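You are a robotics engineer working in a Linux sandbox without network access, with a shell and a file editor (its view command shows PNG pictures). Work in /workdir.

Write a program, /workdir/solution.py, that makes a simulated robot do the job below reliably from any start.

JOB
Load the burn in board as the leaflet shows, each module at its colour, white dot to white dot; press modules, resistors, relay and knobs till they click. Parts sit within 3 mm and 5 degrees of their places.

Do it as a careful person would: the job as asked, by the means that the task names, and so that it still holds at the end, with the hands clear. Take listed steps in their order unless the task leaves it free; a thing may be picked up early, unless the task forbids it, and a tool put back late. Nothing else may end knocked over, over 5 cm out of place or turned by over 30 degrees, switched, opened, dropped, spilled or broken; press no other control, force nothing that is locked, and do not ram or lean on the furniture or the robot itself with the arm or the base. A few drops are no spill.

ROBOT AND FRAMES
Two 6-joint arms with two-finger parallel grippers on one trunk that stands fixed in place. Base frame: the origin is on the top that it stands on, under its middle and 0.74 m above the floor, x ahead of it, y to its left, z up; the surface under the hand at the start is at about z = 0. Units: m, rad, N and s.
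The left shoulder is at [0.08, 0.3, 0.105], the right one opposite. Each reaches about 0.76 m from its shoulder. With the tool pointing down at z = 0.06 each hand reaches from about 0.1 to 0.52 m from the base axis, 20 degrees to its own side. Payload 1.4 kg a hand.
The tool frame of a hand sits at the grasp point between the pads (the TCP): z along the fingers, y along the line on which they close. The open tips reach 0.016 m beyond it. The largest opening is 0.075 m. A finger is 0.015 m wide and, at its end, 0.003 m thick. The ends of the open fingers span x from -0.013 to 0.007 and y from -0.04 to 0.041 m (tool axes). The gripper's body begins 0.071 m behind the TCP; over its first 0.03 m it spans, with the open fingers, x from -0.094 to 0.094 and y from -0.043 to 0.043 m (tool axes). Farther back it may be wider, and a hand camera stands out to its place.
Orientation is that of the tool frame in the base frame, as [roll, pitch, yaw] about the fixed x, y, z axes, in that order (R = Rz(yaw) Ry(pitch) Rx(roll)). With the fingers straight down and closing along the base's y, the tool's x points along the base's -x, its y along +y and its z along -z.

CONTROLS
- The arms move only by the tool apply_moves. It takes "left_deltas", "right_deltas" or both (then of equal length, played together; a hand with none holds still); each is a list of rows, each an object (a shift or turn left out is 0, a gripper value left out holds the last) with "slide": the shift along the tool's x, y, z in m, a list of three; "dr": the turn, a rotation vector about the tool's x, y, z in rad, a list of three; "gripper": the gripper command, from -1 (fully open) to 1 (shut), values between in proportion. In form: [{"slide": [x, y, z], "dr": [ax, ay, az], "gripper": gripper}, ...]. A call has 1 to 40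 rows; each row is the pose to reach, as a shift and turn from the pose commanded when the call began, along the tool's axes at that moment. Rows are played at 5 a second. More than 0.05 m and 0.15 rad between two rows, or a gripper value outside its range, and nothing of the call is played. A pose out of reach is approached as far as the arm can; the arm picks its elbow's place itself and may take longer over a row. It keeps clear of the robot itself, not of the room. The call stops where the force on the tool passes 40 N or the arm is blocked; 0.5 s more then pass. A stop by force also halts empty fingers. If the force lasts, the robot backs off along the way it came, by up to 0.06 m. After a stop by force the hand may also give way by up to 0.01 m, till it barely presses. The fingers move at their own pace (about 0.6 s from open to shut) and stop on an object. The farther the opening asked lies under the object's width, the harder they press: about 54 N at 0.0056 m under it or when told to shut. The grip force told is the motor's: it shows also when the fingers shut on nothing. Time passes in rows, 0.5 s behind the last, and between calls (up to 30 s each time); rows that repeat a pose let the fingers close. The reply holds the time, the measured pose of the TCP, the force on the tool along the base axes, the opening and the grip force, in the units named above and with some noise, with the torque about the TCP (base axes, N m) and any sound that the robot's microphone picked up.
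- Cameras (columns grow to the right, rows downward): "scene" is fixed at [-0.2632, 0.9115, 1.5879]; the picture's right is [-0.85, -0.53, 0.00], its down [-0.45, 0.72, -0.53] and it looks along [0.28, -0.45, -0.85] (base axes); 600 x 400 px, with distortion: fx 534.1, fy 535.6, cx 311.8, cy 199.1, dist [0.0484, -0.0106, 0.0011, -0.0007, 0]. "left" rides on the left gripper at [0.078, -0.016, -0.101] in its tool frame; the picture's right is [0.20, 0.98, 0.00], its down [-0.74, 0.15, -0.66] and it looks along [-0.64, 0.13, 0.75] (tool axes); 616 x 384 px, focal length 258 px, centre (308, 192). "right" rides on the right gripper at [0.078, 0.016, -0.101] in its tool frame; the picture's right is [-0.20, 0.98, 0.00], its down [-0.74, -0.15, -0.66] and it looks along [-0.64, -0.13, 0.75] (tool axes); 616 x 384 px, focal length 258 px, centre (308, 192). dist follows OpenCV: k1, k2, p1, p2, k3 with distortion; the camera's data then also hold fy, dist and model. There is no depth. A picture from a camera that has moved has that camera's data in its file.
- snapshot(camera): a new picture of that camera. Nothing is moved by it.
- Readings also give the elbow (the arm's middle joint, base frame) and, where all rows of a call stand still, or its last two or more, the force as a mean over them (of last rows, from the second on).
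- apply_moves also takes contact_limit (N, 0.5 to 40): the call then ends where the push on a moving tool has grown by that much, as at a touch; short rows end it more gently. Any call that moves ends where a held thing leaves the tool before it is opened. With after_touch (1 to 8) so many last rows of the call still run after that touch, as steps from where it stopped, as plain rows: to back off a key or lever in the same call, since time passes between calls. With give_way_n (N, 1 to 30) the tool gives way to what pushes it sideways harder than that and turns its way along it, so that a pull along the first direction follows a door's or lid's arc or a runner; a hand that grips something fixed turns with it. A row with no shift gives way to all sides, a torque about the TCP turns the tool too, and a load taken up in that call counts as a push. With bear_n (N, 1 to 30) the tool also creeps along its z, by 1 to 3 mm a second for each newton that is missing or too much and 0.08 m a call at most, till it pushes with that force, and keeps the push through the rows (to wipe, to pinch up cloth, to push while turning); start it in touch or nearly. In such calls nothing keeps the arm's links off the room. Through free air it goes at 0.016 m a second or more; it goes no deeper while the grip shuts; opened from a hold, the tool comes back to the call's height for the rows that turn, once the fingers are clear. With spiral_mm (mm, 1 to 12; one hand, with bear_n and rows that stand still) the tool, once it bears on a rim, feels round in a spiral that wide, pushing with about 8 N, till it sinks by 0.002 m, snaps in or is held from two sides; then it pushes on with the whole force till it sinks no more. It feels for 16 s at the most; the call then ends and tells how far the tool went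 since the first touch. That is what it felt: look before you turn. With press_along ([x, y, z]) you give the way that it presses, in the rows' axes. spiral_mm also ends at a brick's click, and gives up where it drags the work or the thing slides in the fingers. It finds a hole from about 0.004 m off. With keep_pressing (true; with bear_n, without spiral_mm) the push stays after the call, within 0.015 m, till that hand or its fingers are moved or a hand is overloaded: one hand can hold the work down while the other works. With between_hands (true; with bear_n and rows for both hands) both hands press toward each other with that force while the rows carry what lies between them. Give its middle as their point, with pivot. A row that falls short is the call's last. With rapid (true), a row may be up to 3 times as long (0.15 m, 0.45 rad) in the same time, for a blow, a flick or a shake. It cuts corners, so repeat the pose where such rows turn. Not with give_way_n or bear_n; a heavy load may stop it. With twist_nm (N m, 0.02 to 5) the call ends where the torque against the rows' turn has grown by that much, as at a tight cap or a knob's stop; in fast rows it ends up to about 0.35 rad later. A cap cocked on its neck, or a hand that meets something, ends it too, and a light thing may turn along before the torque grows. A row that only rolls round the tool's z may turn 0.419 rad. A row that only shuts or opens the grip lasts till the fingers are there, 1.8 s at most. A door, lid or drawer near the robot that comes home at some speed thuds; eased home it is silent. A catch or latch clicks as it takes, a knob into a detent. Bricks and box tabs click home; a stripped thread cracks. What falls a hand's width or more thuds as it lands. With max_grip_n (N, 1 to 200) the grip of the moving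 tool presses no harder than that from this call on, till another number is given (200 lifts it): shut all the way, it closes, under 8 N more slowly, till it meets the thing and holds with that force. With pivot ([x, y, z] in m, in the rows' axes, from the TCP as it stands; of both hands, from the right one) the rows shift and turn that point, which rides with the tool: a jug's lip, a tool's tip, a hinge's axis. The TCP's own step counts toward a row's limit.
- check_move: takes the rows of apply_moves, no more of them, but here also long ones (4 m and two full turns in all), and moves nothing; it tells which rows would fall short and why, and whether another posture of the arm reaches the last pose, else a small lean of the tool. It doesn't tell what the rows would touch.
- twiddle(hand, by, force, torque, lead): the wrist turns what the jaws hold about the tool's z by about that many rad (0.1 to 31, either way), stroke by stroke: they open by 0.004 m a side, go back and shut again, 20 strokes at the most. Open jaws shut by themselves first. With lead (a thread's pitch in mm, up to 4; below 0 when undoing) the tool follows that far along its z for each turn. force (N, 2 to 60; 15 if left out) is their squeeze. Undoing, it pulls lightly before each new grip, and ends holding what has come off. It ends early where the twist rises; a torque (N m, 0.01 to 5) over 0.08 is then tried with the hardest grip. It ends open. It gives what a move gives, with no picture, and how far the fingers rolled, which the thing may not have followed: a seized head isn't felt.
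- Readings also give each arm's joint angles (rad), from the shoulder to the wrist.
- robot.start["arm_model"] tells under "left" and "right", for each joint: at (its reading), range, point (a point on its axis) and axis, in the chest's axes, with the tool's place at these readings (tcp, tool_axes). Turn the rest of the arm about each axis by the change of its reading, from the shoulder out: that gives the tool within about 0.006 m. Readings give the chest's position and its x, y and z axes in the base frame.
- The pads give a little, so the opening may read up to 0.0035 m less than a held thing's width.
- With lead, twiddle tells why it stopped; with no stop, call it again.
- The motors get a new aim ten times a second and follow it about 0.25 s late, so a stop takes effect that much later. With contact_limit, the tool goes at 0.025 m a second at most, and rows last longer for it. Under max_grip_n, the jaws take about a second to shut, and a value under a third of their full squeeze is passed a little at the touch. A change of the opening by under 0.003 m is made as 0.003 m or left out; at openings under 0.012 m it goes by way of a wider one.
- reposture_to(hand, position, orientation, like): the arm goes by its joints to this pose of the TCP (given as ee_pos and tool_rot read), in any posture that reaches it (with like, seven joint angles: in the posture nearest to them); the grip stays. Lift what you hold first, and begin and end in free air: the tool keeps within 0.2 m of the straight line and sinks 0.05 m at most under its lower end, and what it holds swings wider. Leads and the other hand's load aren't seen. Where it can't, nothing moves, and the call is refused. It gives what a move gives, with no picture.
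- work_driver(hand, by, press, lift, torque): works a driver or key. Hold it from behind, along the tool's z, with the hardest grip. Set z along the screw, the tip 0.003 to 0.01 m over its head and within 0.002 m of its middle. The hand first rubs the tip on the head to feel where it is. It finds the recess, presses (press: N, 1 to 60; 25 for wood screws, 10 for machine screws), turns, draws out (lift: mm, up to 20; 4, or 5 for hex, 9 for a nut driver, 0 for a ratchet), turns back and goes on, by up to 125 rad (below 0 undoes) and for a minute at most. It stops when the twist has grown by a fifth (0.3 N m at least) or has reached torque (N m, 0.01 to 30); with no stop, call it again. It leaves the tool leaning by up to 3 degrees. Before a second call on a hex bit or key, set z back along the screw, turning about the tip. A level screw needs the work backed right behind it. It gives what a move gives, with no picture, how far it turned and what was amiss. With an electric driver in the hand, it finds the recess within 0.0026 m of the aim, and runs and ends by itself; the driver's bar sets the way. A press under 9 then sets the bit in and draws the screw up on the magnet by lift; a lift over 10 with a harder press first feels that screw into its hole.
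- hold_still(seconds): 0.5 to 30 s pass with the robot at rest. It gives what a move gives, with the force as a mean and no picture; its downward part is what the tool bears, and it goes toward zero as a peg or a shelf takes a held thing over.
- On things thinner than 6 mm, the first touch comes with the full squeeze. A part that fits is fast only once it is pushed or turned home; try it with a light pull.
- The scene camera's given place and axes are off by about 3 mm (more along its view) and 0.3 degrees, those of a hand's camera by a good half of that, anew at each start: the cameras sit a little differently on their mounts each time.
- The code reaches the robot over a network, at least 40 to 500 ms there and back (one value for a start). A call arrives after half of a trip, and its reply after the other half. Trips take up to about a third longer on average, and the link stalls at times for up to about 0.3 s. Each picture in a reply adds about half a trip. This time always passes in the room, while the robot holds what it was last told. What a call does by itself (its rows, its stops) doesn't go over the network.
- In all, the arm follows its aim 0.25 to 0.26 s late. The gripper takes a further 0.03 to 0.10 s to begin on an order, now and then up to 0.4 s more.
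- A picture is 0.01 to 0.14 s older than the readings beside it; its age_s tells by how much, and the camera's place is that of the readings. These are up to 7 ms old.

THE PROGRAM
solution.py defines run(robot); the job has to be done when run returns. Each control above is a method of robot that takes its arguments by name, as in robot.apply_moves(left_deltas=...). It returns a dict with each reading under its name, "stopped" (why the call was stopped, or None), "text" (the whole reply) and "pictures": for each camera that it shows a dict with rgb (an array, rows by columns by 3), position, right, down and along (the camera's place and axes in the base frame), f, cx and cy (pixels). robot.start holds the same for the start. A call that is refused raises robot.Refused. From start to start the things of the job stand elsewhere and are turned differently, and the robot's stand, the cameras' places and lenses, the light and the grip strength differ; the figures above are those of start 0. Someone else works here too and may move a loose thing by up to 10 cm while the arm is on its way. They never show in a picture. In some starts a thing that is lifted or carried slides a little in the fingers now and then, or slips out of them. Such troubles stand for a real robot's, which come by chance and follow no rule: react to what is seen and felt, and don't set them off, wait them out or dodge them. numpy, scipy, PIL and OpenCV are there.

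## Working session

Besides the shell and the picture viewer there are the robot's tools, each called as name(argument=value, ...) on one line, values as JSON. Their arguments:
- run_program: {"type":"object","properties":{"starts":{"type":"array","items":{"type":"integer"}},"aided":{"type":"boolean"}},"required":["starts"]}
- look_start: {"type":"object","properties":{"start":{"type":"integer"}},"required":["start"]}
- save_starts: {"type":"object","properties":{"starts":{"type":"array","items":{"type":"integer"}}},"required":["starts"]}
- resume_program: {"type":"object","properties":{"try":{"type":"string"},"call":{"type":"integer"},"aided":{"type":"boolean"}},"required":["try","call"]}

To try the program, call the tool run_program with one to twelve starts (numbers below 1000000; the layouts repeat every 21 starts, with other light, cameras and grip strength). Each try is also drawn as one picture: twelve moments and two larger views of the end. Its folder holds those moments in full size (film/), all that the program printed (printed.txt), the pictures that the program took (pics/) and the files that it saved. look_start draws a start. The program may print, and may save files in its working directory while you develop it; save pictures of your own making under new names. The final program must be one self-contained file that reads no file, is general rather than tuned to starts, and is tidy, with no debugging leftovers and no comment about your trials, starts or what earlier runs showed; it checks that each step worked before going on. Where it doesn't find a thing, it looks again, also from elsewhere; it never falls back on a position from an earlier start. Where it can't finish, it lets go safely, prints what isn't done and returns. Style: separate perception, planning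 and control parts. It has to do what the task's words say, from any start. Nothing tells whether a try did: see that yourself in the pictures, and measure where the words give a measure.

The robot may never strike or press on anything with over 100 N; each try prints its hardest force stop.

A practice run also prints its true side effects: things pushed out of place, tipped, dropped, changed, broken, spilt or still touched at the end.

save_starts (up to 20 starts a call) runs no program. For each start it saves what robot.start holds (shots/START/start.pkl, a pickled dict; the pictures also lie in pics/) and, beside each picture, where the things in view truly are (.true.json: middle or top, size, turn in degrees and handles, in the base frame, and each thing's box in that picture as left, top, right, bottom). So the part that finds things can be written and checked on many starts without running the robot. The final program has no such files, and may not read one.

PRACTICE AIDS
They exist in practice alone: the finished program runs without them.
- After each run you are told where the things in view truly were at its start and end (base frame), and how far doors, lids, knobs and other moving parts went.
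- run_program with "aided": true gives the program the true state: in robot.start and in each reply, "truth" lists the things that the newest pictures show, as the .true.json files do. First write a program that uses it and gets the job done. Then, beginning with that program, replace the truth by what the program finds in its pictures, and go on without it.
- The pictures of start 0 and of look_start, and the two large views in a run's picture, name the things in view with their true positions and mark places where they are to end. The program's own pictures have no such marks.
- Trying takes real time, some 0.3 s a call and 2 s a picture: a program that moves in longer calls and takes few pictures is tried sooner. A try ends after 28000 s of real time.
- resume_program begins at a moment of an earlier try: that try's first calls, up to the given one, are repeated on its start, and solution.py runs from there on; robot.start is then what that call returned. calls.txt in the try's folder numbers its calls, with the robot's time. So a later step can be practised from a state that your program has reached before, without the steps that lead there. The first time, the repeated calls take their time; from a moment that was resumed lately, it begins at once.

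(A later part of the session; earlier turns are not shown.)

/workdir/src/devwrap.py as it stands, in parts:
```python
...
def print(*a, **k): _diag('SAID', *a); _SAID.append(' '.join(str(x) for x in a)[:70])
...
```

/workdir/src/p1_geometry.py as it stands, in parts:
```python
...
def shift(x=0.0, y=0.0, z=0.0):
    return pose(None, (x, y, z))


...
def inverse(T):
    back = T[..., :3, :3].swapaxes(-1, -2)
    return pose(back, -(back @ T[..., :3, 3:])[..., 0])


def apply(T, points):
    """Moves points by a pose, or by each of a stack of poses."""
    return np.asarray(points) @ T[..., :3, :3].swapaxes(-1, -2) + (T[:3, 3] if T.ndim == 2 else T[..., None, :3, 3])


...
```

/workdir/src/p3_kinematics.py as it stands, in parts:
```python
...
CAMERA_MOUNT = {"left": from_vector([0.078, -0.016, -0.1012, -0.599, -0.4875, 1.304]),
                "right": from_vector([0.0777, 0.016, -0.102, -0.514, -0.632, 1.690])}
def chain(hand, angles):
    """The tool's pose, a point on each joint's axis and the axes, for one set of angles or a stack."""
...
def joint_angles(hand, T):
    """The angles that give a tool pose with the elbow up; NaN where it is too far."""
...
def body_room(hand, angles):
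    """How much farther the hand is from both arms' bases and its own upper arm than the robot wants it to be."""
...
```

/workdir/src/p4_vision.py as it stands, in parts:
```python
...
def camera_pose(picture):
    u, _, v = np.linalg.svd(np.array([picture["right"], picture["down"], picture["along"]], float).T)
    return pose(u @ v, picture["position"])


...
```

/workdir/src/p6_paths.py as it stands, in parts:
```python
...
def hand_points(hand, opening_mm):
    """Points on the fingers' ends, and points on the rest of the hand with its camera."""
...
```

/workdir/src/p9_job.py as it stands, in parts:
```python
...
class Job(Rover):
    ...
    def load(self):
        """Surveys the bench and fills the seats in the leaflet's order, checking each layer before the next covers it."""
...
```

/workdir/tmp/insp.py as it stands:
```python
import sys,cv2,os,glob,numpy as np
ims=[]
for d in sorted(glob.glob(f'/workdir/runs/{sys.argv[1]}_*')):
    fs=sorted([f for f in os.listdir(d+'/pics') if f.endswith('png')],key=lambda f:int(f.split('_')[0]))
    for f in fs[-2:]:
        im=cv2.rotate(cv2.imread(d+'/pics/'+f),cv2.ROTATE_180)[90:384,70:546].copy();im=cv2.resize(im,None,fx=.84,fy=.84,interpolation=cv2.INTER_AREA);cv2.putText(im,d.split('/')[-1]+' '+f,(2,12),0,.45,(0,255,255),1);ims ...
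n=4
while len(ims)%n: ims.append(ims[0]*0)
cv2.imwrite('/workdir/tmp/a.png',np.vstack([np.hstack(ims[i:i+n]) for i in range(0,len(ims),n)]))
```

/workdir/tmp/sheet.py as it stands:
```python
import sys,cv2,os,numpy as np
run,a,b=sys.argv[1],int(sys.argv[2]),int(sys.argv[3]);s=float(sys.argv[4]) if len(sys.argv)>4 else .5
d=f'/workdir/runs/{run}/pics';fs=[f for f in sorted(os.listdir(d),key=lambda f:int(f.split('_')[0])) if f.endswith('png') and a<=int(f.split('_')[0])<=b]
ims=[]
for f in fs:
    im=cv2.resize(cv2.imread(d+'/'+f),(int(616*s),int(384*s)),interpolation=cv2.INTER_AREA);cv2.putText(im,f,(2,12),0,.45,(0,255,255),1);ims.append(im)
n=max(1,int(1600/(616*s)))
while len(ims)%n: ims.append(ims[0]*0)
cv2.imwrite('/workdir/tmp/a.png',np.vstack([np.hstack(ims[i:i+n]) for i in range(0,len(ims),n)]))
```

View /workdir/tmp/b.png

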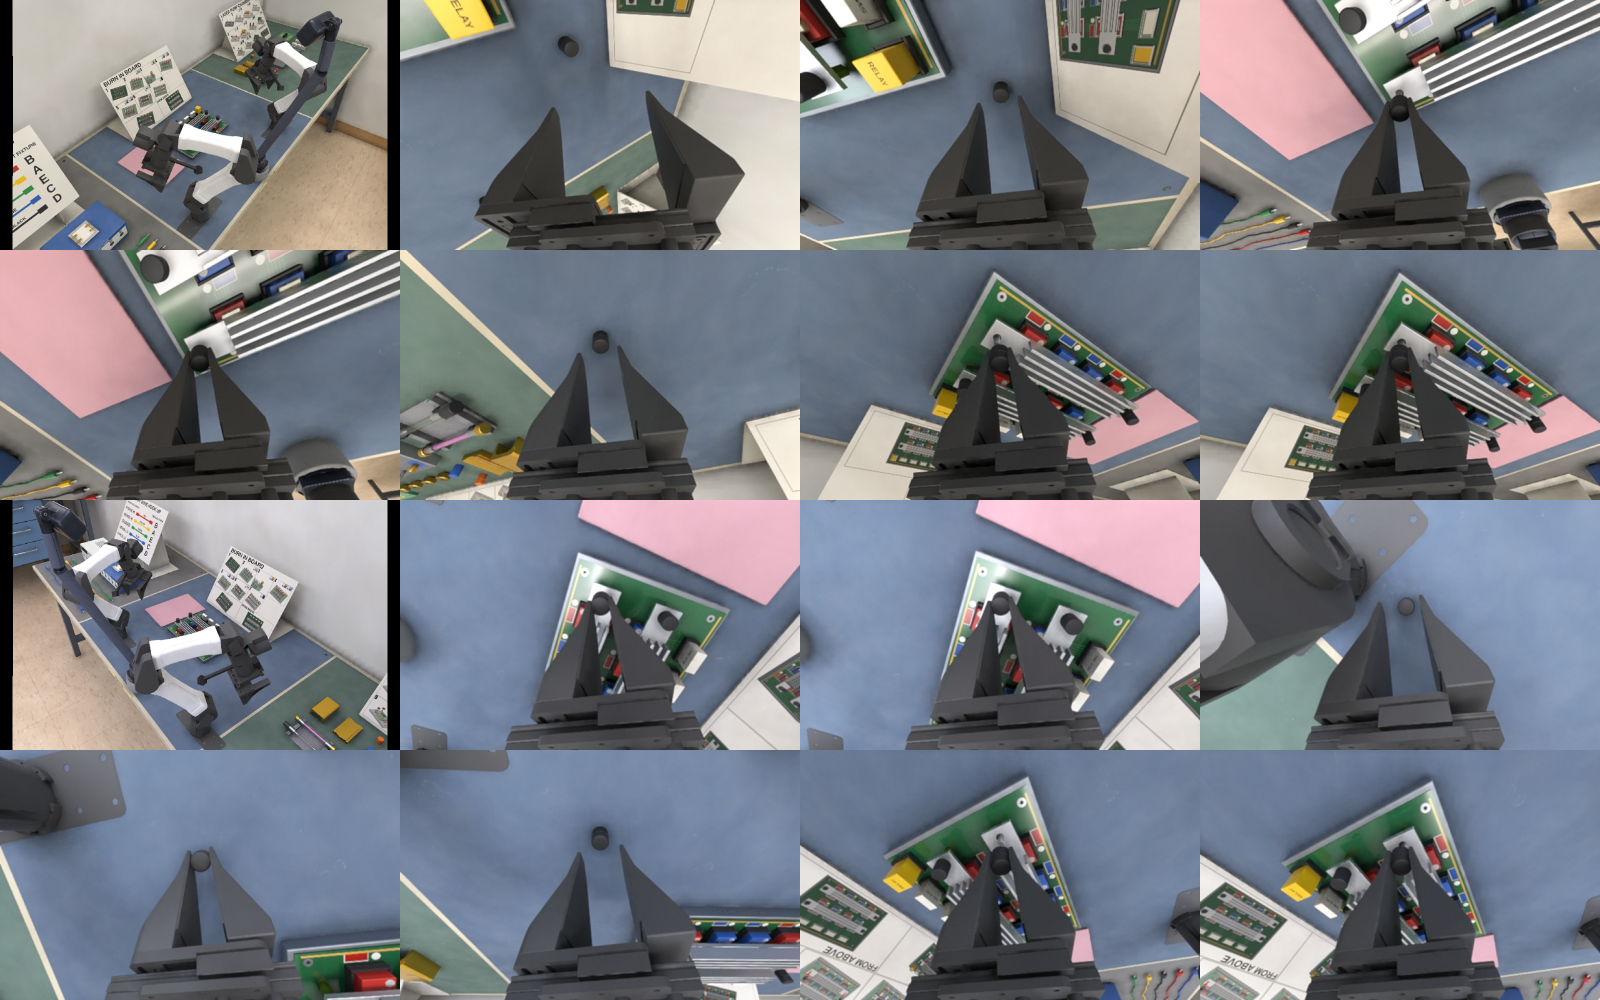

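run_program(starts=[117,118,119,120,121,122])

```text
start 117: the program ran to its end; ended at 2007 s after 1167 calls; force stops 1, the hardest at 40 N; side effects: none; picture: runs/038_start117/film.png
truly, at the start (base frame, m): heat sink middle [0.474, -0.205, 0.011], turned -100.0 degrees; heat sink middle [0.213, -0.319, 0.011], turned 95.0 degrees; red hybrid module middle [0.357, 0.225, 0.015], turned 98.0 degrees; blue hybrid module middle [0.187, 0.038, 0.009], turned -85.0 degrees; blue hybrid module middle [0.411, 0.175, 0.015], turned 90.0 degrees; red hybrid module middle [0.411, 0.117, 0.015], turned -90.0 degrees; blue hybrid module middle [0.471, 0.076, 0.012], turned -27.0 degrees; red hybrid module middle [0.519, 0.169, 0.012], turned -65.0 degrees; blue hybrid module middle [0.155, 0.097, 0.009], turned -151.0 degrees; red hybrid module middle [0.307, 0.126, 0.015], turned 158.0 degrees; load resistor middle [0.193, 0.177, 0.006], turned -12.0 degrees; load resistor middle [0.467, -0.046, 0.006], turned 121.0 degrees; load resistor middle [0.41, 0.263, 0.011], turned 121.0 degrees; push knob middle [0.413, -0.346, 0.009], turned -60.0 degrees; push knob middle [0.313, -0.368, 0.009], turned 18.0 degrees; push knob middle [0.366, -0.274, 0.009], turned 126.0 degrees
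truly, at the end (base frame, m): heat sink middle [0.361, -0.08, 0.052], turned 90.0 degrees; heat sink middle [0.295, -0.079, 0.052], turned -90.0 degrees; red hybrid module middle [0.294, -0.008, 0.033], turned -90.0 degrees; blue hybrid module middle [0.294, -0.104, 0.033], turned -89.0 degrees; blue hybrid module middle [0.362, -0.008, 0.033], turned -89.0 degrees; red hybrid module middle [0.294, -0.152, 0.033], turned -90.0 degrees; blue hybrid module middle [0.362, -0.104, 0.033], turned -90.0 degrees; red hybrid module middle [0.362, -0.056, 0.033], turned -90.0 degrees; blue hybrid module middle [0.294, -0.056, 0.033], turned -90.0 degrees; red hybrid module middle [0.362, -0.152, 0.033], turned -90.0 degrees; load resistor middle [0.418, -0.104, 0.038], turned -90.0 degrees; load resistor middle [0.418, -0.056, 0.038], turned -90.0 degrees; load resistor middle [0.418, -0.152, 0.038], turned -90.0 degrees; load resistor middle [0.418, -0.008, 0.038], turned -90.0 degrees; push knob middle [0.362, -0.188, 0.056], turned -26.0 degrees; push knob middle [0.294, -0.188, 0.056], turned 62.0 degrees
resistor 1: the part has slipped from the left hand
resistor 4: the right arm fell short: row 5 (row 5: the arm would meet the robot's body; short by 0.006 m and 0.0 rad)
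blue module 1: the part has slipped from the left hand
red module 1: the red module is not where it was
blue module 2: the blue module has slid too far in the fingers
red module 3: the part has slipped from the left hand
red module 3: the red module has slid too far in the fingers
red module 3: the right arm fell short: stopped in row 4 (right hand): the force on the tool passed its limit at 40 N (the readings are from after the stop); the commanded pose is now the measured one
the board is loaded

start 118: the program ran to its end; ended at 1924 s after 834 calls; force stops 1, the hardest at 42 N; side effects: none; picture: runs/038_start118/film.png
truly, at the start (base frame, m): heat sink middle [0.38, -0.255, 0.011], turned -2.0 degrees; heat sink middle [0.552, -0.389, 0.011], turned 94.0 degrees; red hybrid module middle [0.314, 0.261, 0.015], turned 123.0 degrees; blue hybrid module middle [0.143, 0.004, 0.009], turned 66.0 degrees; blue hybrid module middle [0.378, 0.306, 0.015], turned 112.0 degrees; red hybrid module middle [0.473, 0.166, 0.009], turned -8.0 degrees; blue hybrid module middle [0.498, 0.237, 0.015], turned 9.0 degrees; red hybrid module middle [0.463, 0.279, 0.015], turned 101.0 degrees; blue hybrid module middle [0.164, 0.135, 0.009], turned -57.0 degrees; load resistor middle [0.645, 0.226, 0.006], turned 0.0 degrees; load resistor middle [0.084, 0.121, 0.006], turned 104.0 degrees; load resistor middle [0.559, 0.288, 0.006], turned 165.0 degrees; load resistor middle [0.352, 0.212, 0.012], turned 70.0 degrees; push knob middle [0.395, -0.323, 0.009], turned 52.0 degrees; push knob middle [0.201, -0.177, 0.009], turned 143.0 degrees; push knob middle [0.321, -0.396, 0.009], turned -105.0 degrees
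truly, at the end (base frame, m): heat sink middle [0.362, -0.03, 0.052], turned 90.0 degrees; heat sink middle [0.294, -0.031, 0.052], turned 90.0 degrees; red hybrid module middle [0.362, -0.006, 0.033], turned -89.0 degrees; blue hybrid module middle [0.294, -0.054, 0.033], turned -89.0 degrees; blue hybrid module middle [0.362, 0.042, 0.033], turned -90.0 degrees; red hybrid module middle [0.362, -0.102, 0.033], turned -89.0 degrees; blue hybrid module middle [0.294, -0.006, 0.033], turned -90.0 degrees; red hybrid module middle [0.294, 0.042, 0.033], turned -89.0 degrees; blue hybrid module middle [0.362, -0.054, 0.033], turned -90.0 degrees; red hybrid module middle [0.294, -0.102, 0.033], turned -90.0 degrees; load resistor middle [0.418, -0.102, 0.038], turned -90.0 degrees; load resistor middle [0.418, -0.054, 0.038], turned 90.0 degrees; load resistor middle [0.418, 0.042, 0.038], turned 90.0 degrees; load resistor middle [0.418, -0.006, 0.038], turned 90.0 degrees; push knob middle [0.294, 0.078, 0.056], turned -139.0 degrees; push knob middle [0.362, 0.078, 0.056], turned -72.0 degrees
resistor 4: the part has slipped from the right hand
resistor 4: the left arm fell short: stopped in row 9 (left hand): the force on the tool passed its limit at 42 N (the readings are from after the stop) (hand on the robot's body); the commanded pose is now the measured one
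blue module 3: the blue module is not where it was
the board is loaded

start 119: the program ran to its end; ended at 1657 s after 812 calls; force stops 0; side effects: none; picture: runs/038_start119/film.png
truly, at the start (base frame, m): heat sink middle [0.384, -0.213, 0.011], turned 0.0 degrees; heat sink middle [0.357, -0.316, 0.011], turned -8.0 degrees; red hybrid module middle [0.348, 0.225, 0.015], turned -90.0 degrees; blue hybrid module middle [0.285, 0.167, 0.015], turned -90.0 degrees; blue hybrid module middle [0.411, 0.225, 0.015], turned 90.0 degrees; red hybrid module middle [0.411, 0.167, 0.015], turned -90.0 degrees; blue hybrid module middle [0.467, 0.179, 0.015], turned -90.0 degrees; red hybrid module middle [0.668, 0.262, 0.009], turned 108.0 degrees; blue hybrid module middle [0.285, 0.225, 0.015], turned -90.0 degrees; red hybrid module middle [0.348, 0.167, 0.015], turned -90.0 degrees; load resistor middle [0.189, 0.069, 0.006], turned 103.0 degrees; load resistor middle [0.528, 0.361, 0.006], turned -39.0 degrees; load resistor middle [0.369, 0.369, 0.006], turned -28.0 degrees; load resistor middle [0.486, 0.096, 0.006], turned -167.0 degrees; push knob middle [0.19, -0.159, 0.009], turned 63.0 degrees; push knob middle [0.455, -0.38, 0.009], turned 5.0 degrees
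truly, at the end (base frame, m): heat sink middle [0.362, -0.03, 0.052], turned 90.0 degrees; heat sink middle [0.294, -0.031, 0.052], turned 90.0 degrees; red hybrid module middle [0.362, -0.006, 0.033], turned -90.0 degrees; blue hybrid module middle [0.294, -0.054, 0.033], turned -90.0 degrees; blue hybrid module middle [0.294, -0.006, 0.033], turned -90.0 degrees; red hybrid module middle [0.362, -0.102, 0.033], turned -90.0 degrees; blue hybrid module middle [0.362, -0.054, 0.032], turned -90.0 degrees; red hybrid module middle [0.294, 0.042, 0.033], turned -90.0 degrees; blue hybrid module middle [0.362, 0.042, 0.033], turned -90.0 degrees; red hybrid module middle [0.294, -0.102, 0.033], turned -90.0 degrees; load resistor middle [0.418, -0.102, 0.038], turned -91.0 degrees; load resistor middle [0.418, -0.006, 0.038], turned -90.0 degrees; load resistor middle [0.418, 0.042, 0.038], turned -90.0 degrees; load resistor middle [0.418, -0.054, 0.038], turned -90.0 degrees; push knob middle [0.294, 0.078, 0.056], turned -47.0 degrees; push knob middle [0.362, 0.078, 0.056], turned -80.0 degrees
red module 2: the red module is not where it was
the board is loaded

start 120: the program ran to its end; ended at 1551 s after 728 calls; force stops 0; side effects: none; picture: runs/038_start120/film.png
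truly, at the start (base frame, m): heat sink middle [0.483, -0.126, 0.011], turned 95.0 degrees; heat sink middle [0.293, -0.221, 0.011], turned 10.0 degrees; red hybrid module middle [0.304, 0.301, 0.015], turned 44.0 degrees; blue hybrid module middle [0.271, 0.161, 0.015], turned -92.0 degrees; blue hybrid module middle [0.354, 0.374, 0.009], turned 20.0 degrees; red hybrid module middle [0.401, 0.188, 0.015], turned -1.0 degrees; blue hybrid module middle [0.46, 0.153, 0.015], turned -92.0 degrees; red hybrid module middle [0.543, 0.299, 0.009], turned -159.0 degrees; blue hybrid module middle [0.273, 0.219, 0.015], turned -92.0 degrees; red hybrid module middle [0.334, 0.158, 0.015], turned -92.0 degrees; load resistor middle [0.48, 0.039, 0.006], turned 5.0 degrees; load resistor middle [0.206, 0.024, 0.006], turned -109.0 degrees; load resistor middle [0.271, 0.389, 0.006], turned -164.0 degrees; load resistor middle [0.498, 0.22, 0.01], turned 21.0 degrees; push knob middle [0.214, -0.045, 0.009], turned 142.0 degrees; push knob middle [0.448, -0.352, 0.009], turned 76.0 degrees
truly, at the end (base frame, m): heat sink middle [0.361, -0.03, 0.052], turned -90.0 degrees; heat sink middle [0.294, -0.029, 0.052], turned 90.0 degrees; red hybrid module middle [0.294, 0.042, 0.033], turned -90.0 degrees; blue hybrid module middle [0.362, -0.054, 0.033], turned -90.0 degrees; blue hybrid module middle [0.362, 0.042, 0.033], turned -90.0 degrees; red hybrid module middle [0.362, -0.102, 0.033], turned -90.0 degrees; blue hybrid module middle [0.294, -0.054, 0.033], turned -90.0 degrees; red hybrid module middle [0.362, -0.006, 0.033], turned -90.0 degrees; blue hybrid module middle [0.294, -0.006, 0.033], turned -90.0 degrees; red hybrid module middle [0.294, -0.102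, 0.033], turned -90.0 degrees; load resistor middle [0.418, -0.054, 0.038], turned -90.0 degrees; load resistor middle [0.418, -0.102, 0.038], turned -90.0 degrees; load resistor middle [0.418, 0.042, 0.038], turned 90.0 degrees; load resistor middle [0.418, -0.006, 0.038], turned -90.0 degrees; push knob middle [0.362, 0.078, 0.056], turned -131.0 degrees; push knob middle [0.362, -0.138, 0.056], turned 116.0 degrees
resistor 2: the resistor is not where it was
relay 1: the right arm fell short: row 16 (row 16: the arm would meet the robot's body; short by 0.003 m and 0.087 rad)
the board is loaded

start 121: the program ran to its end; ended at 1676 s after 864 calls; force stops 0; side effects: none; picture: runs/038_start121/film.png
truly, at the start (base frame, m): heat sink middle [0.332, -0.258, 0.011], turned 5.0 degrees; heat sink middle [0.37, -0.369, 0.011], turned 3.0 degrees; red hybrid module middle [0.298, 0.175, 0.015], turned -90.0 degrees; blue hybrid module middle [0.091, 0.031, 0.009], turned -36.0 degrees; blue hybrid module middle [0.361, 0.175, 0.015], turned 90.0 degrees; red hybrid module middle [0.361, 0.117, 0.015], turned -90.0 degrees; blue hybrid module middle [0.431, 0.042, 0.009], turned 96.0 degrees; red hybrid module middle [0.424, 0.175, 0.015], turned 90.0 degrees; blue hybrid module middle [0.066, 0.148, 0.009], turned -138.0 degrees; red hybrid module middle [0.298, 0.117, 0.015], turned -90.0 degrees; load resistor middle [0.312, 0.267, 0.01], turned -1.0 degrees; load resistor middle [0.427, -0.019, 0.006], turned -83.0 degrees; load resistor middle [0.437, -0.068, 0.006], turned -157.0 degrees; load resistor middle [0.13, -0.072, 0.006], turned 100.0 degrees; push knob middle [0.132, -0.144, 0.009], turned -12.0 degrees; push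 knob middle [0.267, -0.452, 0.009], turned 56.0 degrees
truly, at the end (base frame, m): heat sink middle [0.311, -0.08, 0.052], turned 90.0 degrees; heat sink middle [0.244, -0.079, 0.052], turned 90.0 degrees; red hybrid module middle [0.244, -0.008, 0.033], turned -90.0 degrees; blue hybrid module middle [0.312, -0.104, 0.033], turned -90.0 degrees; blue hybrid module middle [0.312, -0.008, 0.033], turned -90.0 degrees; red hybrid module middle [0.244, -0.152, 0.033], turned -90.0 degrees; blue hybrid module middle [0.244, -0.104, 0.033], turned -90.0 degrees; red hybrid module middle [0.312, -0.056, 0.033], turned -90.0 degrees; blue hybrid module middle [0.244, -0.056, 0.033], turned -90.0 degrees; red hybrid module middle [0.312, -0.152, 0.033], turned -90.0 degrees; load resistor middle [0.368, -0.008, 0.038], turned 90.0 degrees; load resistor middle [0.368, -0.056, 0.038], turned -90.0 degrees; load resistor middle [0.368, -0.152, 0.038], turned -90.0 degrees; load resistor middle [0.368, -0.104, 0.038], turned -90.0 degrees; push knob middle [0.244, 0.028, 0.056], turned 0.0 degrees; push knob middle [0.244, -0.188, 0.056], turned 133.0 degrees
resistor 1: the part has left its seat
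blue module 2: the blue module is not where it was
blue module 4: the part has slipped from the right hand
the board is loaded

start 122: the program ran to its end; ended at 1448 s after 821 calls; force stops 0; side effects: none; picture: runs/038_start122/film.png
truly, at the start (base frame, m): heat sink middle [0.34, -0.198, 0.011], turned -8.0 degrees; heat sink middle [0.264, -0.295, 0.011], turned -1.0 degrees; red hybrid module middle [0.423, 0.367, 0.009], turned 22.0 degrees; blue hybrid module middle [0.285, 0.167, 0.015], turned -90.0 degrees; blue hybrid module middle [0.411, 0.225, 0.015], turned 90.0 degrees; red hybrid module middle [0.411, 0.167, 0.015], turned -90.0 degrees; blue hybrid module middle [0.482, 0.144, 0.015], turned -148.0 degrees; red hybrid module middle [0.498, 0.21, 0.015], turned 7.0 degrees; blue hybrid module middle [0.264, 0.237, 0.015], turned -1.0 degrees; red hybrid module middle [0.348, 0.167, 0.015], turned -90.0 degrees; load resistor middle [0.63, 0.272, 0.006], turned -3.0 degrees; load resistor middle [0.593, 0.216, 0.006], turned -155.0 degrees; load resistor middle [0.152, 0.029, 0.006], turned 150.0 degrees; load resistor middle [0.176, 0.382, 0.006], turned -170.0 degrees; push knob middle [0.449, -0.387, 0.009], turned 108.0 degrees; push knob middle [0.172, -0.02, 0.009], turned 173.0 degrees
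truly, at the end (base frame, m): heat sink middle [0.361, -0.031, 0.052], turned 90.0 degrees; heat sink middle [0.295, -0.03, 0.052], turned 90.0 degrees; red hybrid module middle [0.294, 0.042, 0.033], turned -90.0 degrees; blue hybrid module middle [0.362, -0.054, 0.033], turned -90.0 degrees; blue hybrid module middle [0.294, -0.006, 0.033], turned -90.0 degrees; red hybrid module middle [0.294, -0.102, 0.033], turned -90.0 degrees; blue hybrid module middle [0.294, -0.054, 0.033], turned -90.0 degrees; red hybrid module middle [0.362, -0.006, 0.033], turned -89.0 degrees; blue hybrid module middle [0.362, 0.042, 0.033], turned -90.0 degrees; red hybrid module middle [0.362, -0.102, 0.033], turned -89.0 degrees; load resistor middle [0.418, -0.006, 0.038], turned -90.0 degrees; load resistor middle [0.418, -0.054, 0.038], turned -90.0 degrees; load resistor middle [0.418, -0.102, 0.038], turned -90.0 degrees; load resistor middle [0.418, 0.042, 0.038], turned 89.0 degrees; push knob middle [0.362, -0.138, 0.056], turned 119.0 degrees; push knob middle [0.362, 0.078, 0.056], turned -79.0 degrees
resistor 2: the right arm fell short: row 1 (row 1: the arm would meet the robot's body; short by 0.007 m and 0.035 rad)
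the board is loaded
```

```bash
cd /workdir && for s in 117 118; do echo == $s; grep -v "s apply_moves$\|s snapshot$" runs/038_start$s/calls.txt | tr '\n' ';'; echo; done; python - <<'EOF'
import glob,os,json
d='runs/038_start118'
fs=sorted(glob.glob(d+'/pics/*.json'),key=lambda f:int(os.path.basename(f).split('_')[0]))[3:]
calls=[l.split() for l in open(d+'/calls.txt') if 'snapshot' in l]
print(len(fs),len(calls))
for f,c in list(zip(fs,calls))[20:62]:
    j=json.load(open(f));print(os.path.basename(f)[:-5],c[0],c[1],[round(x,3) for x in j['position']],[round(x,2) for x in j['along']])
EOF
```

```text
== 117
1 0.8 s reposture_to;3 4.2 s reposture_to;111 247.8 s reposture_to;127 279.4 s reposture_to;231 487.7 s reposture_to;354 740.2 s reposture_to;360 756.4 s reposture_to;569 1105.5 s reposture_to;601 1167.0 s reposture_to;771 1380.6 s reposture_to;832 1465.9 s reposture_to;
== 118
1 0.9 s reposture_to;3 4.8 s reposture_to;203 531.6 s reposture_to;205 536.8 s reposture_to;241 678.1 s reposture_to;259 743.1 s reposture_to;
128 128
063_right 47 130.3 [0.123, -0.14, 0.247] [0.53, -0.12, -0.84]
065_right 49 134.4 [0.192, -0.371, 0.241] [0.15, -0.13, -0.98]
069_left 52 166.1 [0.443, 0.291, 0.121] [0.89, -0.03, -0.46]
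078_left 59 181.3 [0.369, 0.145, 0.126] [0.28, 0.84, -0.47]
084_left 64 193.9 [0.272, 0.296, 0.075] [0.95, -0.3, -0.08]
092_left 71 210.6 [0.372, 0.258, 0.195] [0.16, -0.16, -0.97]
098_left 76 222.6 [0.307, 0.277, 0.148] [0.76, -0.2, -0.62]
106_left 83 236.6 [0.388, 0.13, 0.159] [0.21, -0.75, -0.63]
115_left 91 246.7 [0.391, 0.133, 0.142] [0.2, -0.76, -0.63]
129_left 103 287.6 [0.346, 0.13, 0.154] [0.08, 0.68, -0.73]
136_left 109 302.8 [0.221, 0.258, 0.157] [0.5, -0.44, -0.74]
141_left 114 315.5 [0.26, 0.224, 0.185] [0.05, -0.21, -0.98]
149_left 121 331.8 [0.126, 0.07, 0.077] [0.67, -0.74, -0.05]
156_right 127 347.4 [0.119, -0.054, 0.144] [0.73, 0.32, -0.61]
163_right 133 360.0 [0.394, -0.099, 0.153] [0.16, 0.81, -0.57]
166_right 136 363.9 [0.394, -0.102, 0.136] [0.17, 0.82, -0.54]
181_right 150 385.7 [0.392, -0.102, 0.158] [0.15, 0.83, -0.53]
183_right 152 389.9 [0.469, -0.059, 0.183] [-0.48, 0.48, -0.73]
197_left 164 422.4 [0.074, 0.091, 0.17] [0.16, 0.23, -0.96]
207_left 173 442.7 [0.057, 0.095, 0.066] [0.95, -0.32, 0.03]
213_right 179 458.9 [0.125, -0.002, 0.151] [0.46, 0.6, -0.65]
222_right 187 474.3 [0.391, -0.137, 0.159] [0.17, 0.75, -0.64]
227_right 192 480.6 [0.397, -0.141, 0.148] [0.15, 0.75, -0.65]
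244_left 207 541.3 [0.532, 0.162, 0.16] [-0.24, 0.62, -0.75]
254_left 216 561.4 [0.13, 0.106, 0.149] [0.5, -0.47, -0.73]
259_left 221 584.4 [0.506, 0.203, 0.079] [0.98, 0.18, -0.08]
262_left 223 600.8 [0.555, 0.333, 0.074] [0.64, -0.76, -0.1]
264_left 225 617.8 [0.508, 0.206, 0.08] [0.98, 0.18, -0.08]
267_left 227 635.7 [0.561, 0.335, 0.077] [0.62, -0.78, -0.08]
269_left 229 653.2 [0.509, 0.206, 0.081] [0.98, 0.16, -0.08]
279_left 238 671.4 [0.081, 0.16, 0.074] [0.95, -0.32, -0.06]
284_left 243 681.5 [0.146, 0.178, 0.079] [0.98, 0.19, -0.06]
289_left 248 703.4 [0.26, 0.281, 0.159] [0.21, -0.62, -0.76]
296_left 254 724.4 [0.226, 0.071, 0.153] [-0.13, -0.65, -0.75]
303_right 261 747.8 [0.122, -0.105, 0.071] [0.6, 0.8, -0.02]
313_right 270 768.0 [0.312, -0.341, 0.188] [-0.08, -0.1, -0.99]
318_right 275 780.6 [0.221, -0.316, 0.152] [0.69, -0.12, -0.72]
327_right 283 796.7 [0.392, -0.179, 0.165] [0.17, 0.69, -0.7]
335_right 291 807.4 [0.393, -0.171, 0.157] [0.16, 0.64, -0.75]
350_right 306 836.2 [0.424, -0.17, 0.122] [0.5, 0.75, -0.42]
358_right 313 852.3 [0.392, -0.256, 0.123] [0.72, -0.51, -0.47]
363_right 318 865.3 [0.447, -0.431, 0.165] [0.48, 0.75, -0.45]
```

View /workdir/runs/038_start118/film.png

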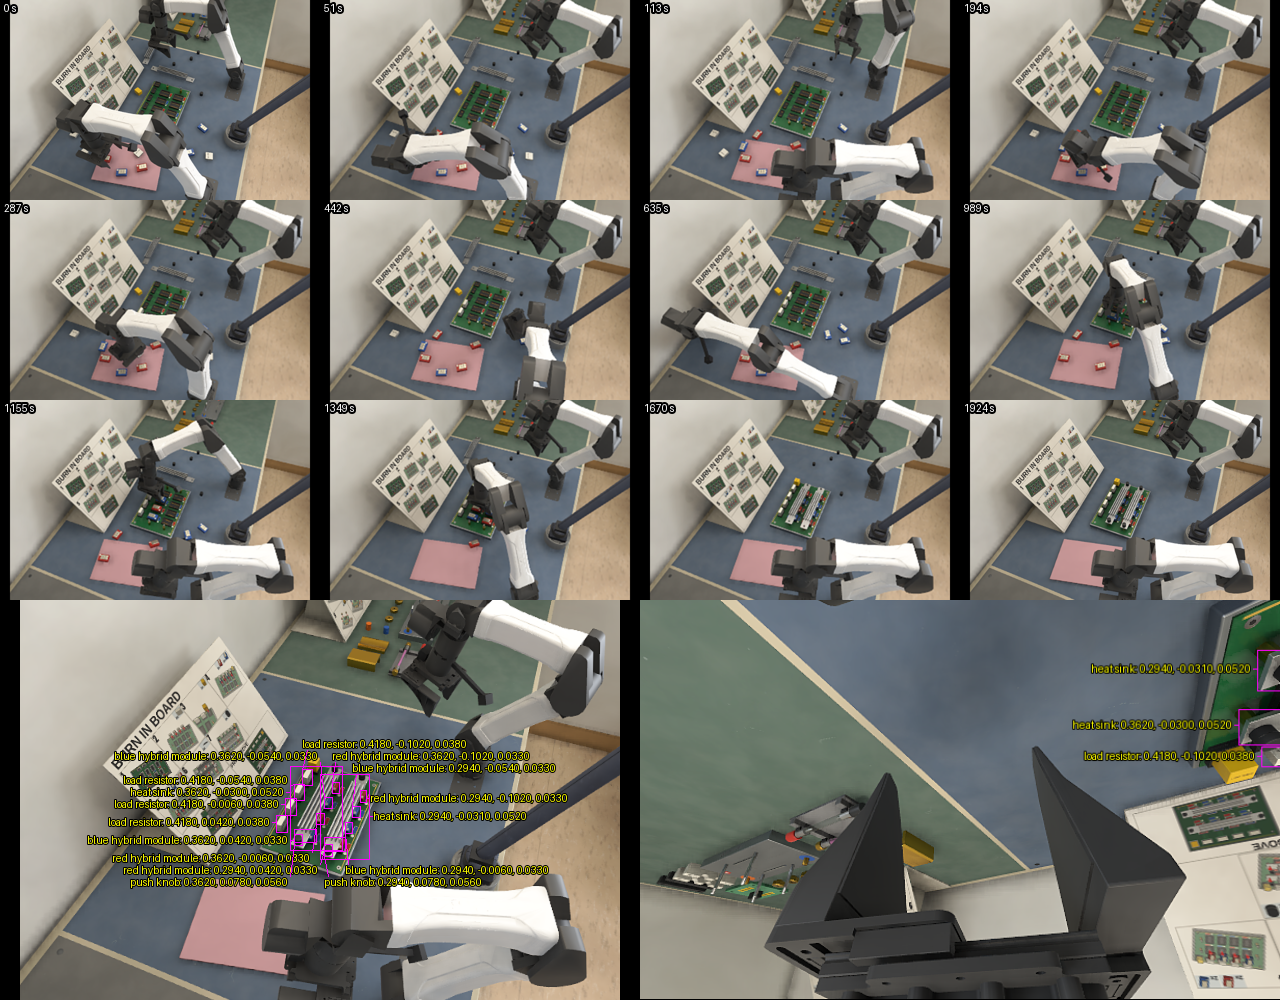

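```bash
cd /workdir && sed -n 236,245p runs/038_start118/calls.txt; cat > tmp/hit.py <<'EOF'
from near import *
from S import *
import json
def ang(run,n,h):
    d=json.load(open(f'/workdir/runs/{run}/pics/{n}_{h}.json'))
    T=camera_pose({k:np.array(v) if isinstance(v,list) else v for k,v in d.items()})@inverse(CAMERA_MOUNT[h])
    return joint_angles(h,T),T
for n in ('207','279','284'):
  a,T=ang('038_start118',n,'left')
  for dz in (0,-.032):
    U=shift(z=dz)@T;b=joint_angles('left',U);tool,J,_=chain('left',b)
    print(n,dz,'q',b,'tcp',U[:3,3],'z',U[:3,2],'x',U[:3,0],'body %.0f'%(body_room('left',b)*1e3))
    print('   joints',J[1:].round(3).tolist())
    P=apply(tool, np.array([CAMERA_MOUNT['left'][:3, 3], (-0.03, 0, -0.05), (-0.044, 0, -0.13), (0, 0, 0)]));print('   pts',P.round(3).tolist())
    ends,rest=hand_points('left',28);W=apply(U,rest);r=np.linalg.norm(W[:,:2]-(0.06,0.3),axis=1);m=np.linalg.norm(W[:,:2]-(0.015,0),axis=1)
    print('   nearest to base axis',r.min().round(3),W[r.argmin()],rest[r.argmin()],'mast',m.min().round(3),'lowest',W[:,2].min().round(3),W[W[:,2].argmin()])
EOF
cd tmp && python hit.py; cd ..; python tmp/sheet.py 038_start118 279 289 0.8; ls tmp/selfcol.npy tmp/body.pkl; grep -l selfcol tmp/*.py src/*.py
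```

```text
236 665.9 s apply_moves
237 671.1 s apply_moves
238 671.4 s snapshot
239 674.8 s apply_moves
240 676.9 s apply_moves
241 678.1 s reposture_to
242 681.1 s apply_moves
243 681.5 s snapshot
244 684.7 s apply_moves
245 686.1 s apply_moves
207 0 q [-1.414 -0.418  2.584  0.306  0.66   0.753] tcp [0.178 0.052 0.063] z [ 0.682 -0.389 -0.619] x [-0.582  0.223 -0.782] body 89
   joints [[0.063, 0.28, 0.105], [0.046, 0.386, 0.346], [0.083, 0.153, 0.259], [0.09, 0.107, 0.201], [0.09, 0.107, 0.201]]
   pts [[0.057, 0.095, 0.066], [0.162, 0.065, 0.118], [0.115, 0.093, 0.178], [0.178, 0.052, 0.063]]
   nearest to base axis 0.168 [0.11  0.139 0.127] [ 0.009  0.043 -0.12 ] mast 0.079 lowest 0.04 [0.041 0.117 0.04 ]
207 -0.032 q [-1.414 -0.343  2.681  0.132  0.66   0.753] tcp [0.178 0.052 0.031] z [ 0.682 -0.389 -0.619] x [-0.582  0.223 -0.782] body 89
   joints [[0.063, 0.28, 0.105], [0.049, 0.368, 0.354], [0.083, 0.153, 0.227], [0.09, 0.107, 0.169], [0.09, 0.107, 0.169]]
   pts [[0.057, 0.095, 0.034], [0.162, 0.065, 0.086], [0.115, 0.093, 0.146], [0.178, 0.052, 0.031]]
   nearest to base axis 0.168 [0.11  0.139 0.095] [ 0.009  0.043 -0.12 ] mast 0.079 lowest 0.008 [0.041 0.117 0.008]
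279 0 q [-1.128 -0.675  2.679  0.43   0.438  0.532] tcp [0.202 0.117 0.06 ] z [ 0.636 -0.35  -0.688] x [-0.636  0.269 -0.724] body 26
   joints [[0.069, 0.282, 0.105], [-0.002, 0.431, 0.311], [0.104, 0.207, 0.263], [0.125, 0.164, 0.206], [0.125, 0.164, 0.206]]
   pts [[0.081, 0.159, 0.074], [0.19, 0.127, 0.116], [0.148, 0.151, 0.181], [0.202, 0.117, 0.06]]
   nearest to base axis 0.11 [0.068 0.19  0.092] [ 0.082  0.005 -0.132] mast 0.148 lowest 0.049 [0.087 0.175 0.049]
279 -0.032 q [-1.128 -0.62   2.792  0.262  0.438  0.532] tcp [0.202 0.117 0.028] z [ 0.636 -0.35  -0.688] x [-0.636  0.269 -0.724] body 26
   joints [[0.069, 0.282, 0.105], [0.003, 0.42, 0.32], [0.104, 0.207, 0.231], [0.125, 0.164, 0.174], [0.125, 0.164, 0.174]]
   pts [[0.081, 0.159, 0.042], [0.19, 0.127, 0.084], [0.148, 0.151, 0.149], [0.202, 0.117, 0.028]]
   nearest to base axis 0.11 [0.068 0.19  0.06 ] [ 0.082  0.005 -0.132] mast 0.148 lowest 0.017 [0.087 0.175 0.017]
284 0 q [-0.676 -0.644  2.642  0.46   0.482  0.583] tcp [0.272 0.201 0.066] z [ 0.726  0.012 -0.687] x [-0.685 -0.076 -0.725] body 50
   joints [[0.076, 0.287, 0.105], [-0.048, 0.387, 0.316], [0.145, 0.232, 0.269], [0.182, 0.202, 0.212], [0.182, 0.202, 0.212]]
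   pts [[0.147, 0.178, 0.079], [0.257, 0.203, 0.122], [0.208, 0.203, 0.187], [0.272, 0.201, 0.066]]
   nearest to base axis 0.119 [0.12  0.198 0.097] [ 0.082  0.005 -0.132] mast 0.187 lowest 0.055 [0.144 0.194 0.055]
284 -0.032 q [-0.676 -0.592  2.755  0.296  0.482  0.583] tcp [0.272 0.201 0.034] z [ 0.726  0.012 -0.687] x [-0.685 -0.076 -0.725] body 50
   joints [[0.076, 0.287, 0.105], [-0.039, 0.38, 0.324], [0.145, 0.232, 0.237], [0.182, 0.202, 0.18], [0.182, 0.202, 0.18]]
   pts [[0.147, 0.178, 0.047], [0.257, 0.203, 0.09], [0.208, 0.203, 0.155], [0.272, 0.201, 0.034]]
   nearest to base axis 0.119 [0.12  0.198 0.065] [ 0.082  0.005 -0.132] mast 0.187 lowest 0.023 [0.144 0.194 0.023]
tmp/body.pkl
tmp/selfcol.npy
tmp/sc.py
tmp/sc2.py
```

View /workdir/tmp/a.png

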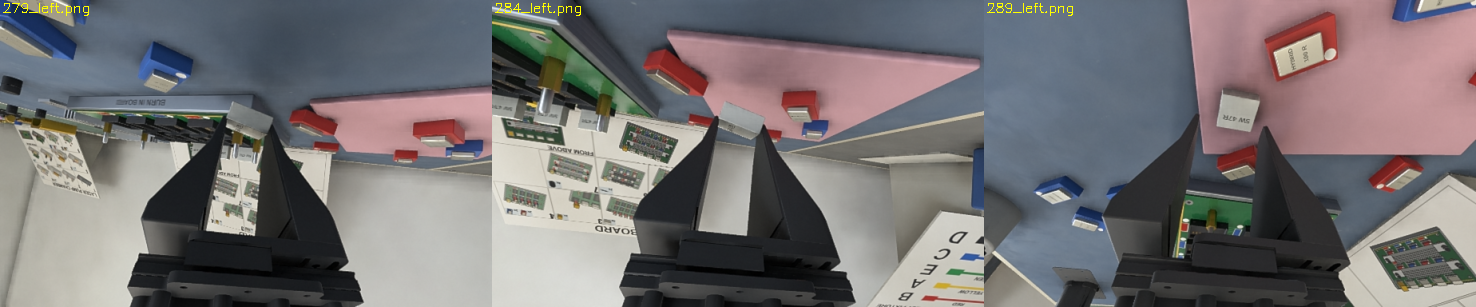

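```bash
cd /workdir && grep -H "robot's body)" runs/*/printed.txt runs/*/diag.txt 2>/dev/null | grep -v "   call " | cut -c1-260 | head -20; echo; grep -H "passed its limit" runs/*/diag.txt runs/*/printed.txt | cut -c1-230 | head -20
```

```text
runs/032_start104/printed.txt:resistor 3: the left arm fell short: stopped in row 28 (left hand): the arm was blocked (arm near the robot's body); the commanded pose is now the measured one
runs/038_start118/printed.txt:resistor 4: the left arm fell short: stopped in row 9 (left hand): the force on the tool passed its limit at 42 N (the readings are from after the stop) (hand on the robot's body); the commanded pose is now the measured one
runs/019_start54/diag.txt:465 SAID knob 3: the left arm fell short: stopped in row 23 (left hand): the arm was blocked (arm near the robot's body); the commanded pose is now the measured one

runs/017_start42/diag.txt:924    call apply_moves {'stopped': 'stopped in row 1 (left hand): the force on the tool passed its limit at 40 N (the readings are from after the stop); the commanded pose is now the measured one'}
runs/017_start42/diag.txt:924 SAID relay 1: the left arm fell short: stopped in row 1 (left hand): the force on the tool passed its limit at 40 N (the readings are from after the stop); the commanded pose is now the measured one
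runs/018_start49/diag.txt:253    call apply_moves {'stopped': 'stopped in row 2 (right hand): the force on the tool passed its limit at 45 N (the readings are from after the stop); the commanded pose is now the measured one'}
runs/018_start49/diag.txt:253 SAID relay 1: the right arm fell short: stopped in row 2 (right hand): the force on the tool passed its limit at 45 N (the readings are from after the stop); the commanded pose is now the measured one
runs/038_start117/printed.txt:red module 3: the right arm fell short: stopped in row 4 (right hand): the force on the tool passed its limit at 40 N (the readings are from after the stop); the commanded pose is now the measured one
runs/038_start118/printed.txt:resistor 4: the left arm fell short: stopped in row 9 (left hand): the force on the tool passed its limit at 42 N (the readings are from after the stop) (hand on the robot's body); the commanded pose 
```

```bash
cd /workdir && cmp solution.py final_v5.py && echo same && wc -l solution.py && ls src && python tmp/insp.py 038 && ls -la tmp/a.png
```

```text
same
2961 solution.py
dev.py
devwrap.py
exp1.py
exp10.py
exp11.py
exp12.py
exp2.py
exp3.py
exp4.py
exp5.py
exp6.py
exp7.py
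exp8.py
exp9.py
explib.py
fake.py
p1_geometry.py
p2_models.py
p3_kinematics.py
p4_vision.py
p5_perceive.py
p5b_parts.py
p6_paths.py
p7_grips.py
p8_arm.py
p9_job.py
x_slide.py
-rw-r--r-- 1 agent agent 1817187 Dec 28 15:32 tmp/a.png
```

```bash
cd /workdir && grep -n "body_room\|def first_prices\|def put_aside\|def set_down\|def hand_points" -r src | head -40
```

```text
src/p3_kinematics.py:53:def body_room(hand, angles):
src/p9_job.py:466:    def set_down(self, arm, part, transfer):
src/p9_job.py:604:    def put_aside(self, arm, part, transfer, like):
src/p7_grips.py:132:    def first_prices(self, places, pressing=False):
src/p7_grips.py:150:            clearance = body_room(arm.hand, angles)
src/p7_grips.py:323:            price = 0.4 * ramp(joint_room(angles), 0.2, 0.03) + 2 * ramp(body_room(hand, angles), 35 * MM, 0) + calibration.dislike(angles)
src/p6_paths.py:8:def hand_points(hand, opening_mm):
src/p6_paths.py:34:        good = (joint_room(angles) > 0.01) & (body_room(hand, angles) > 0)
```

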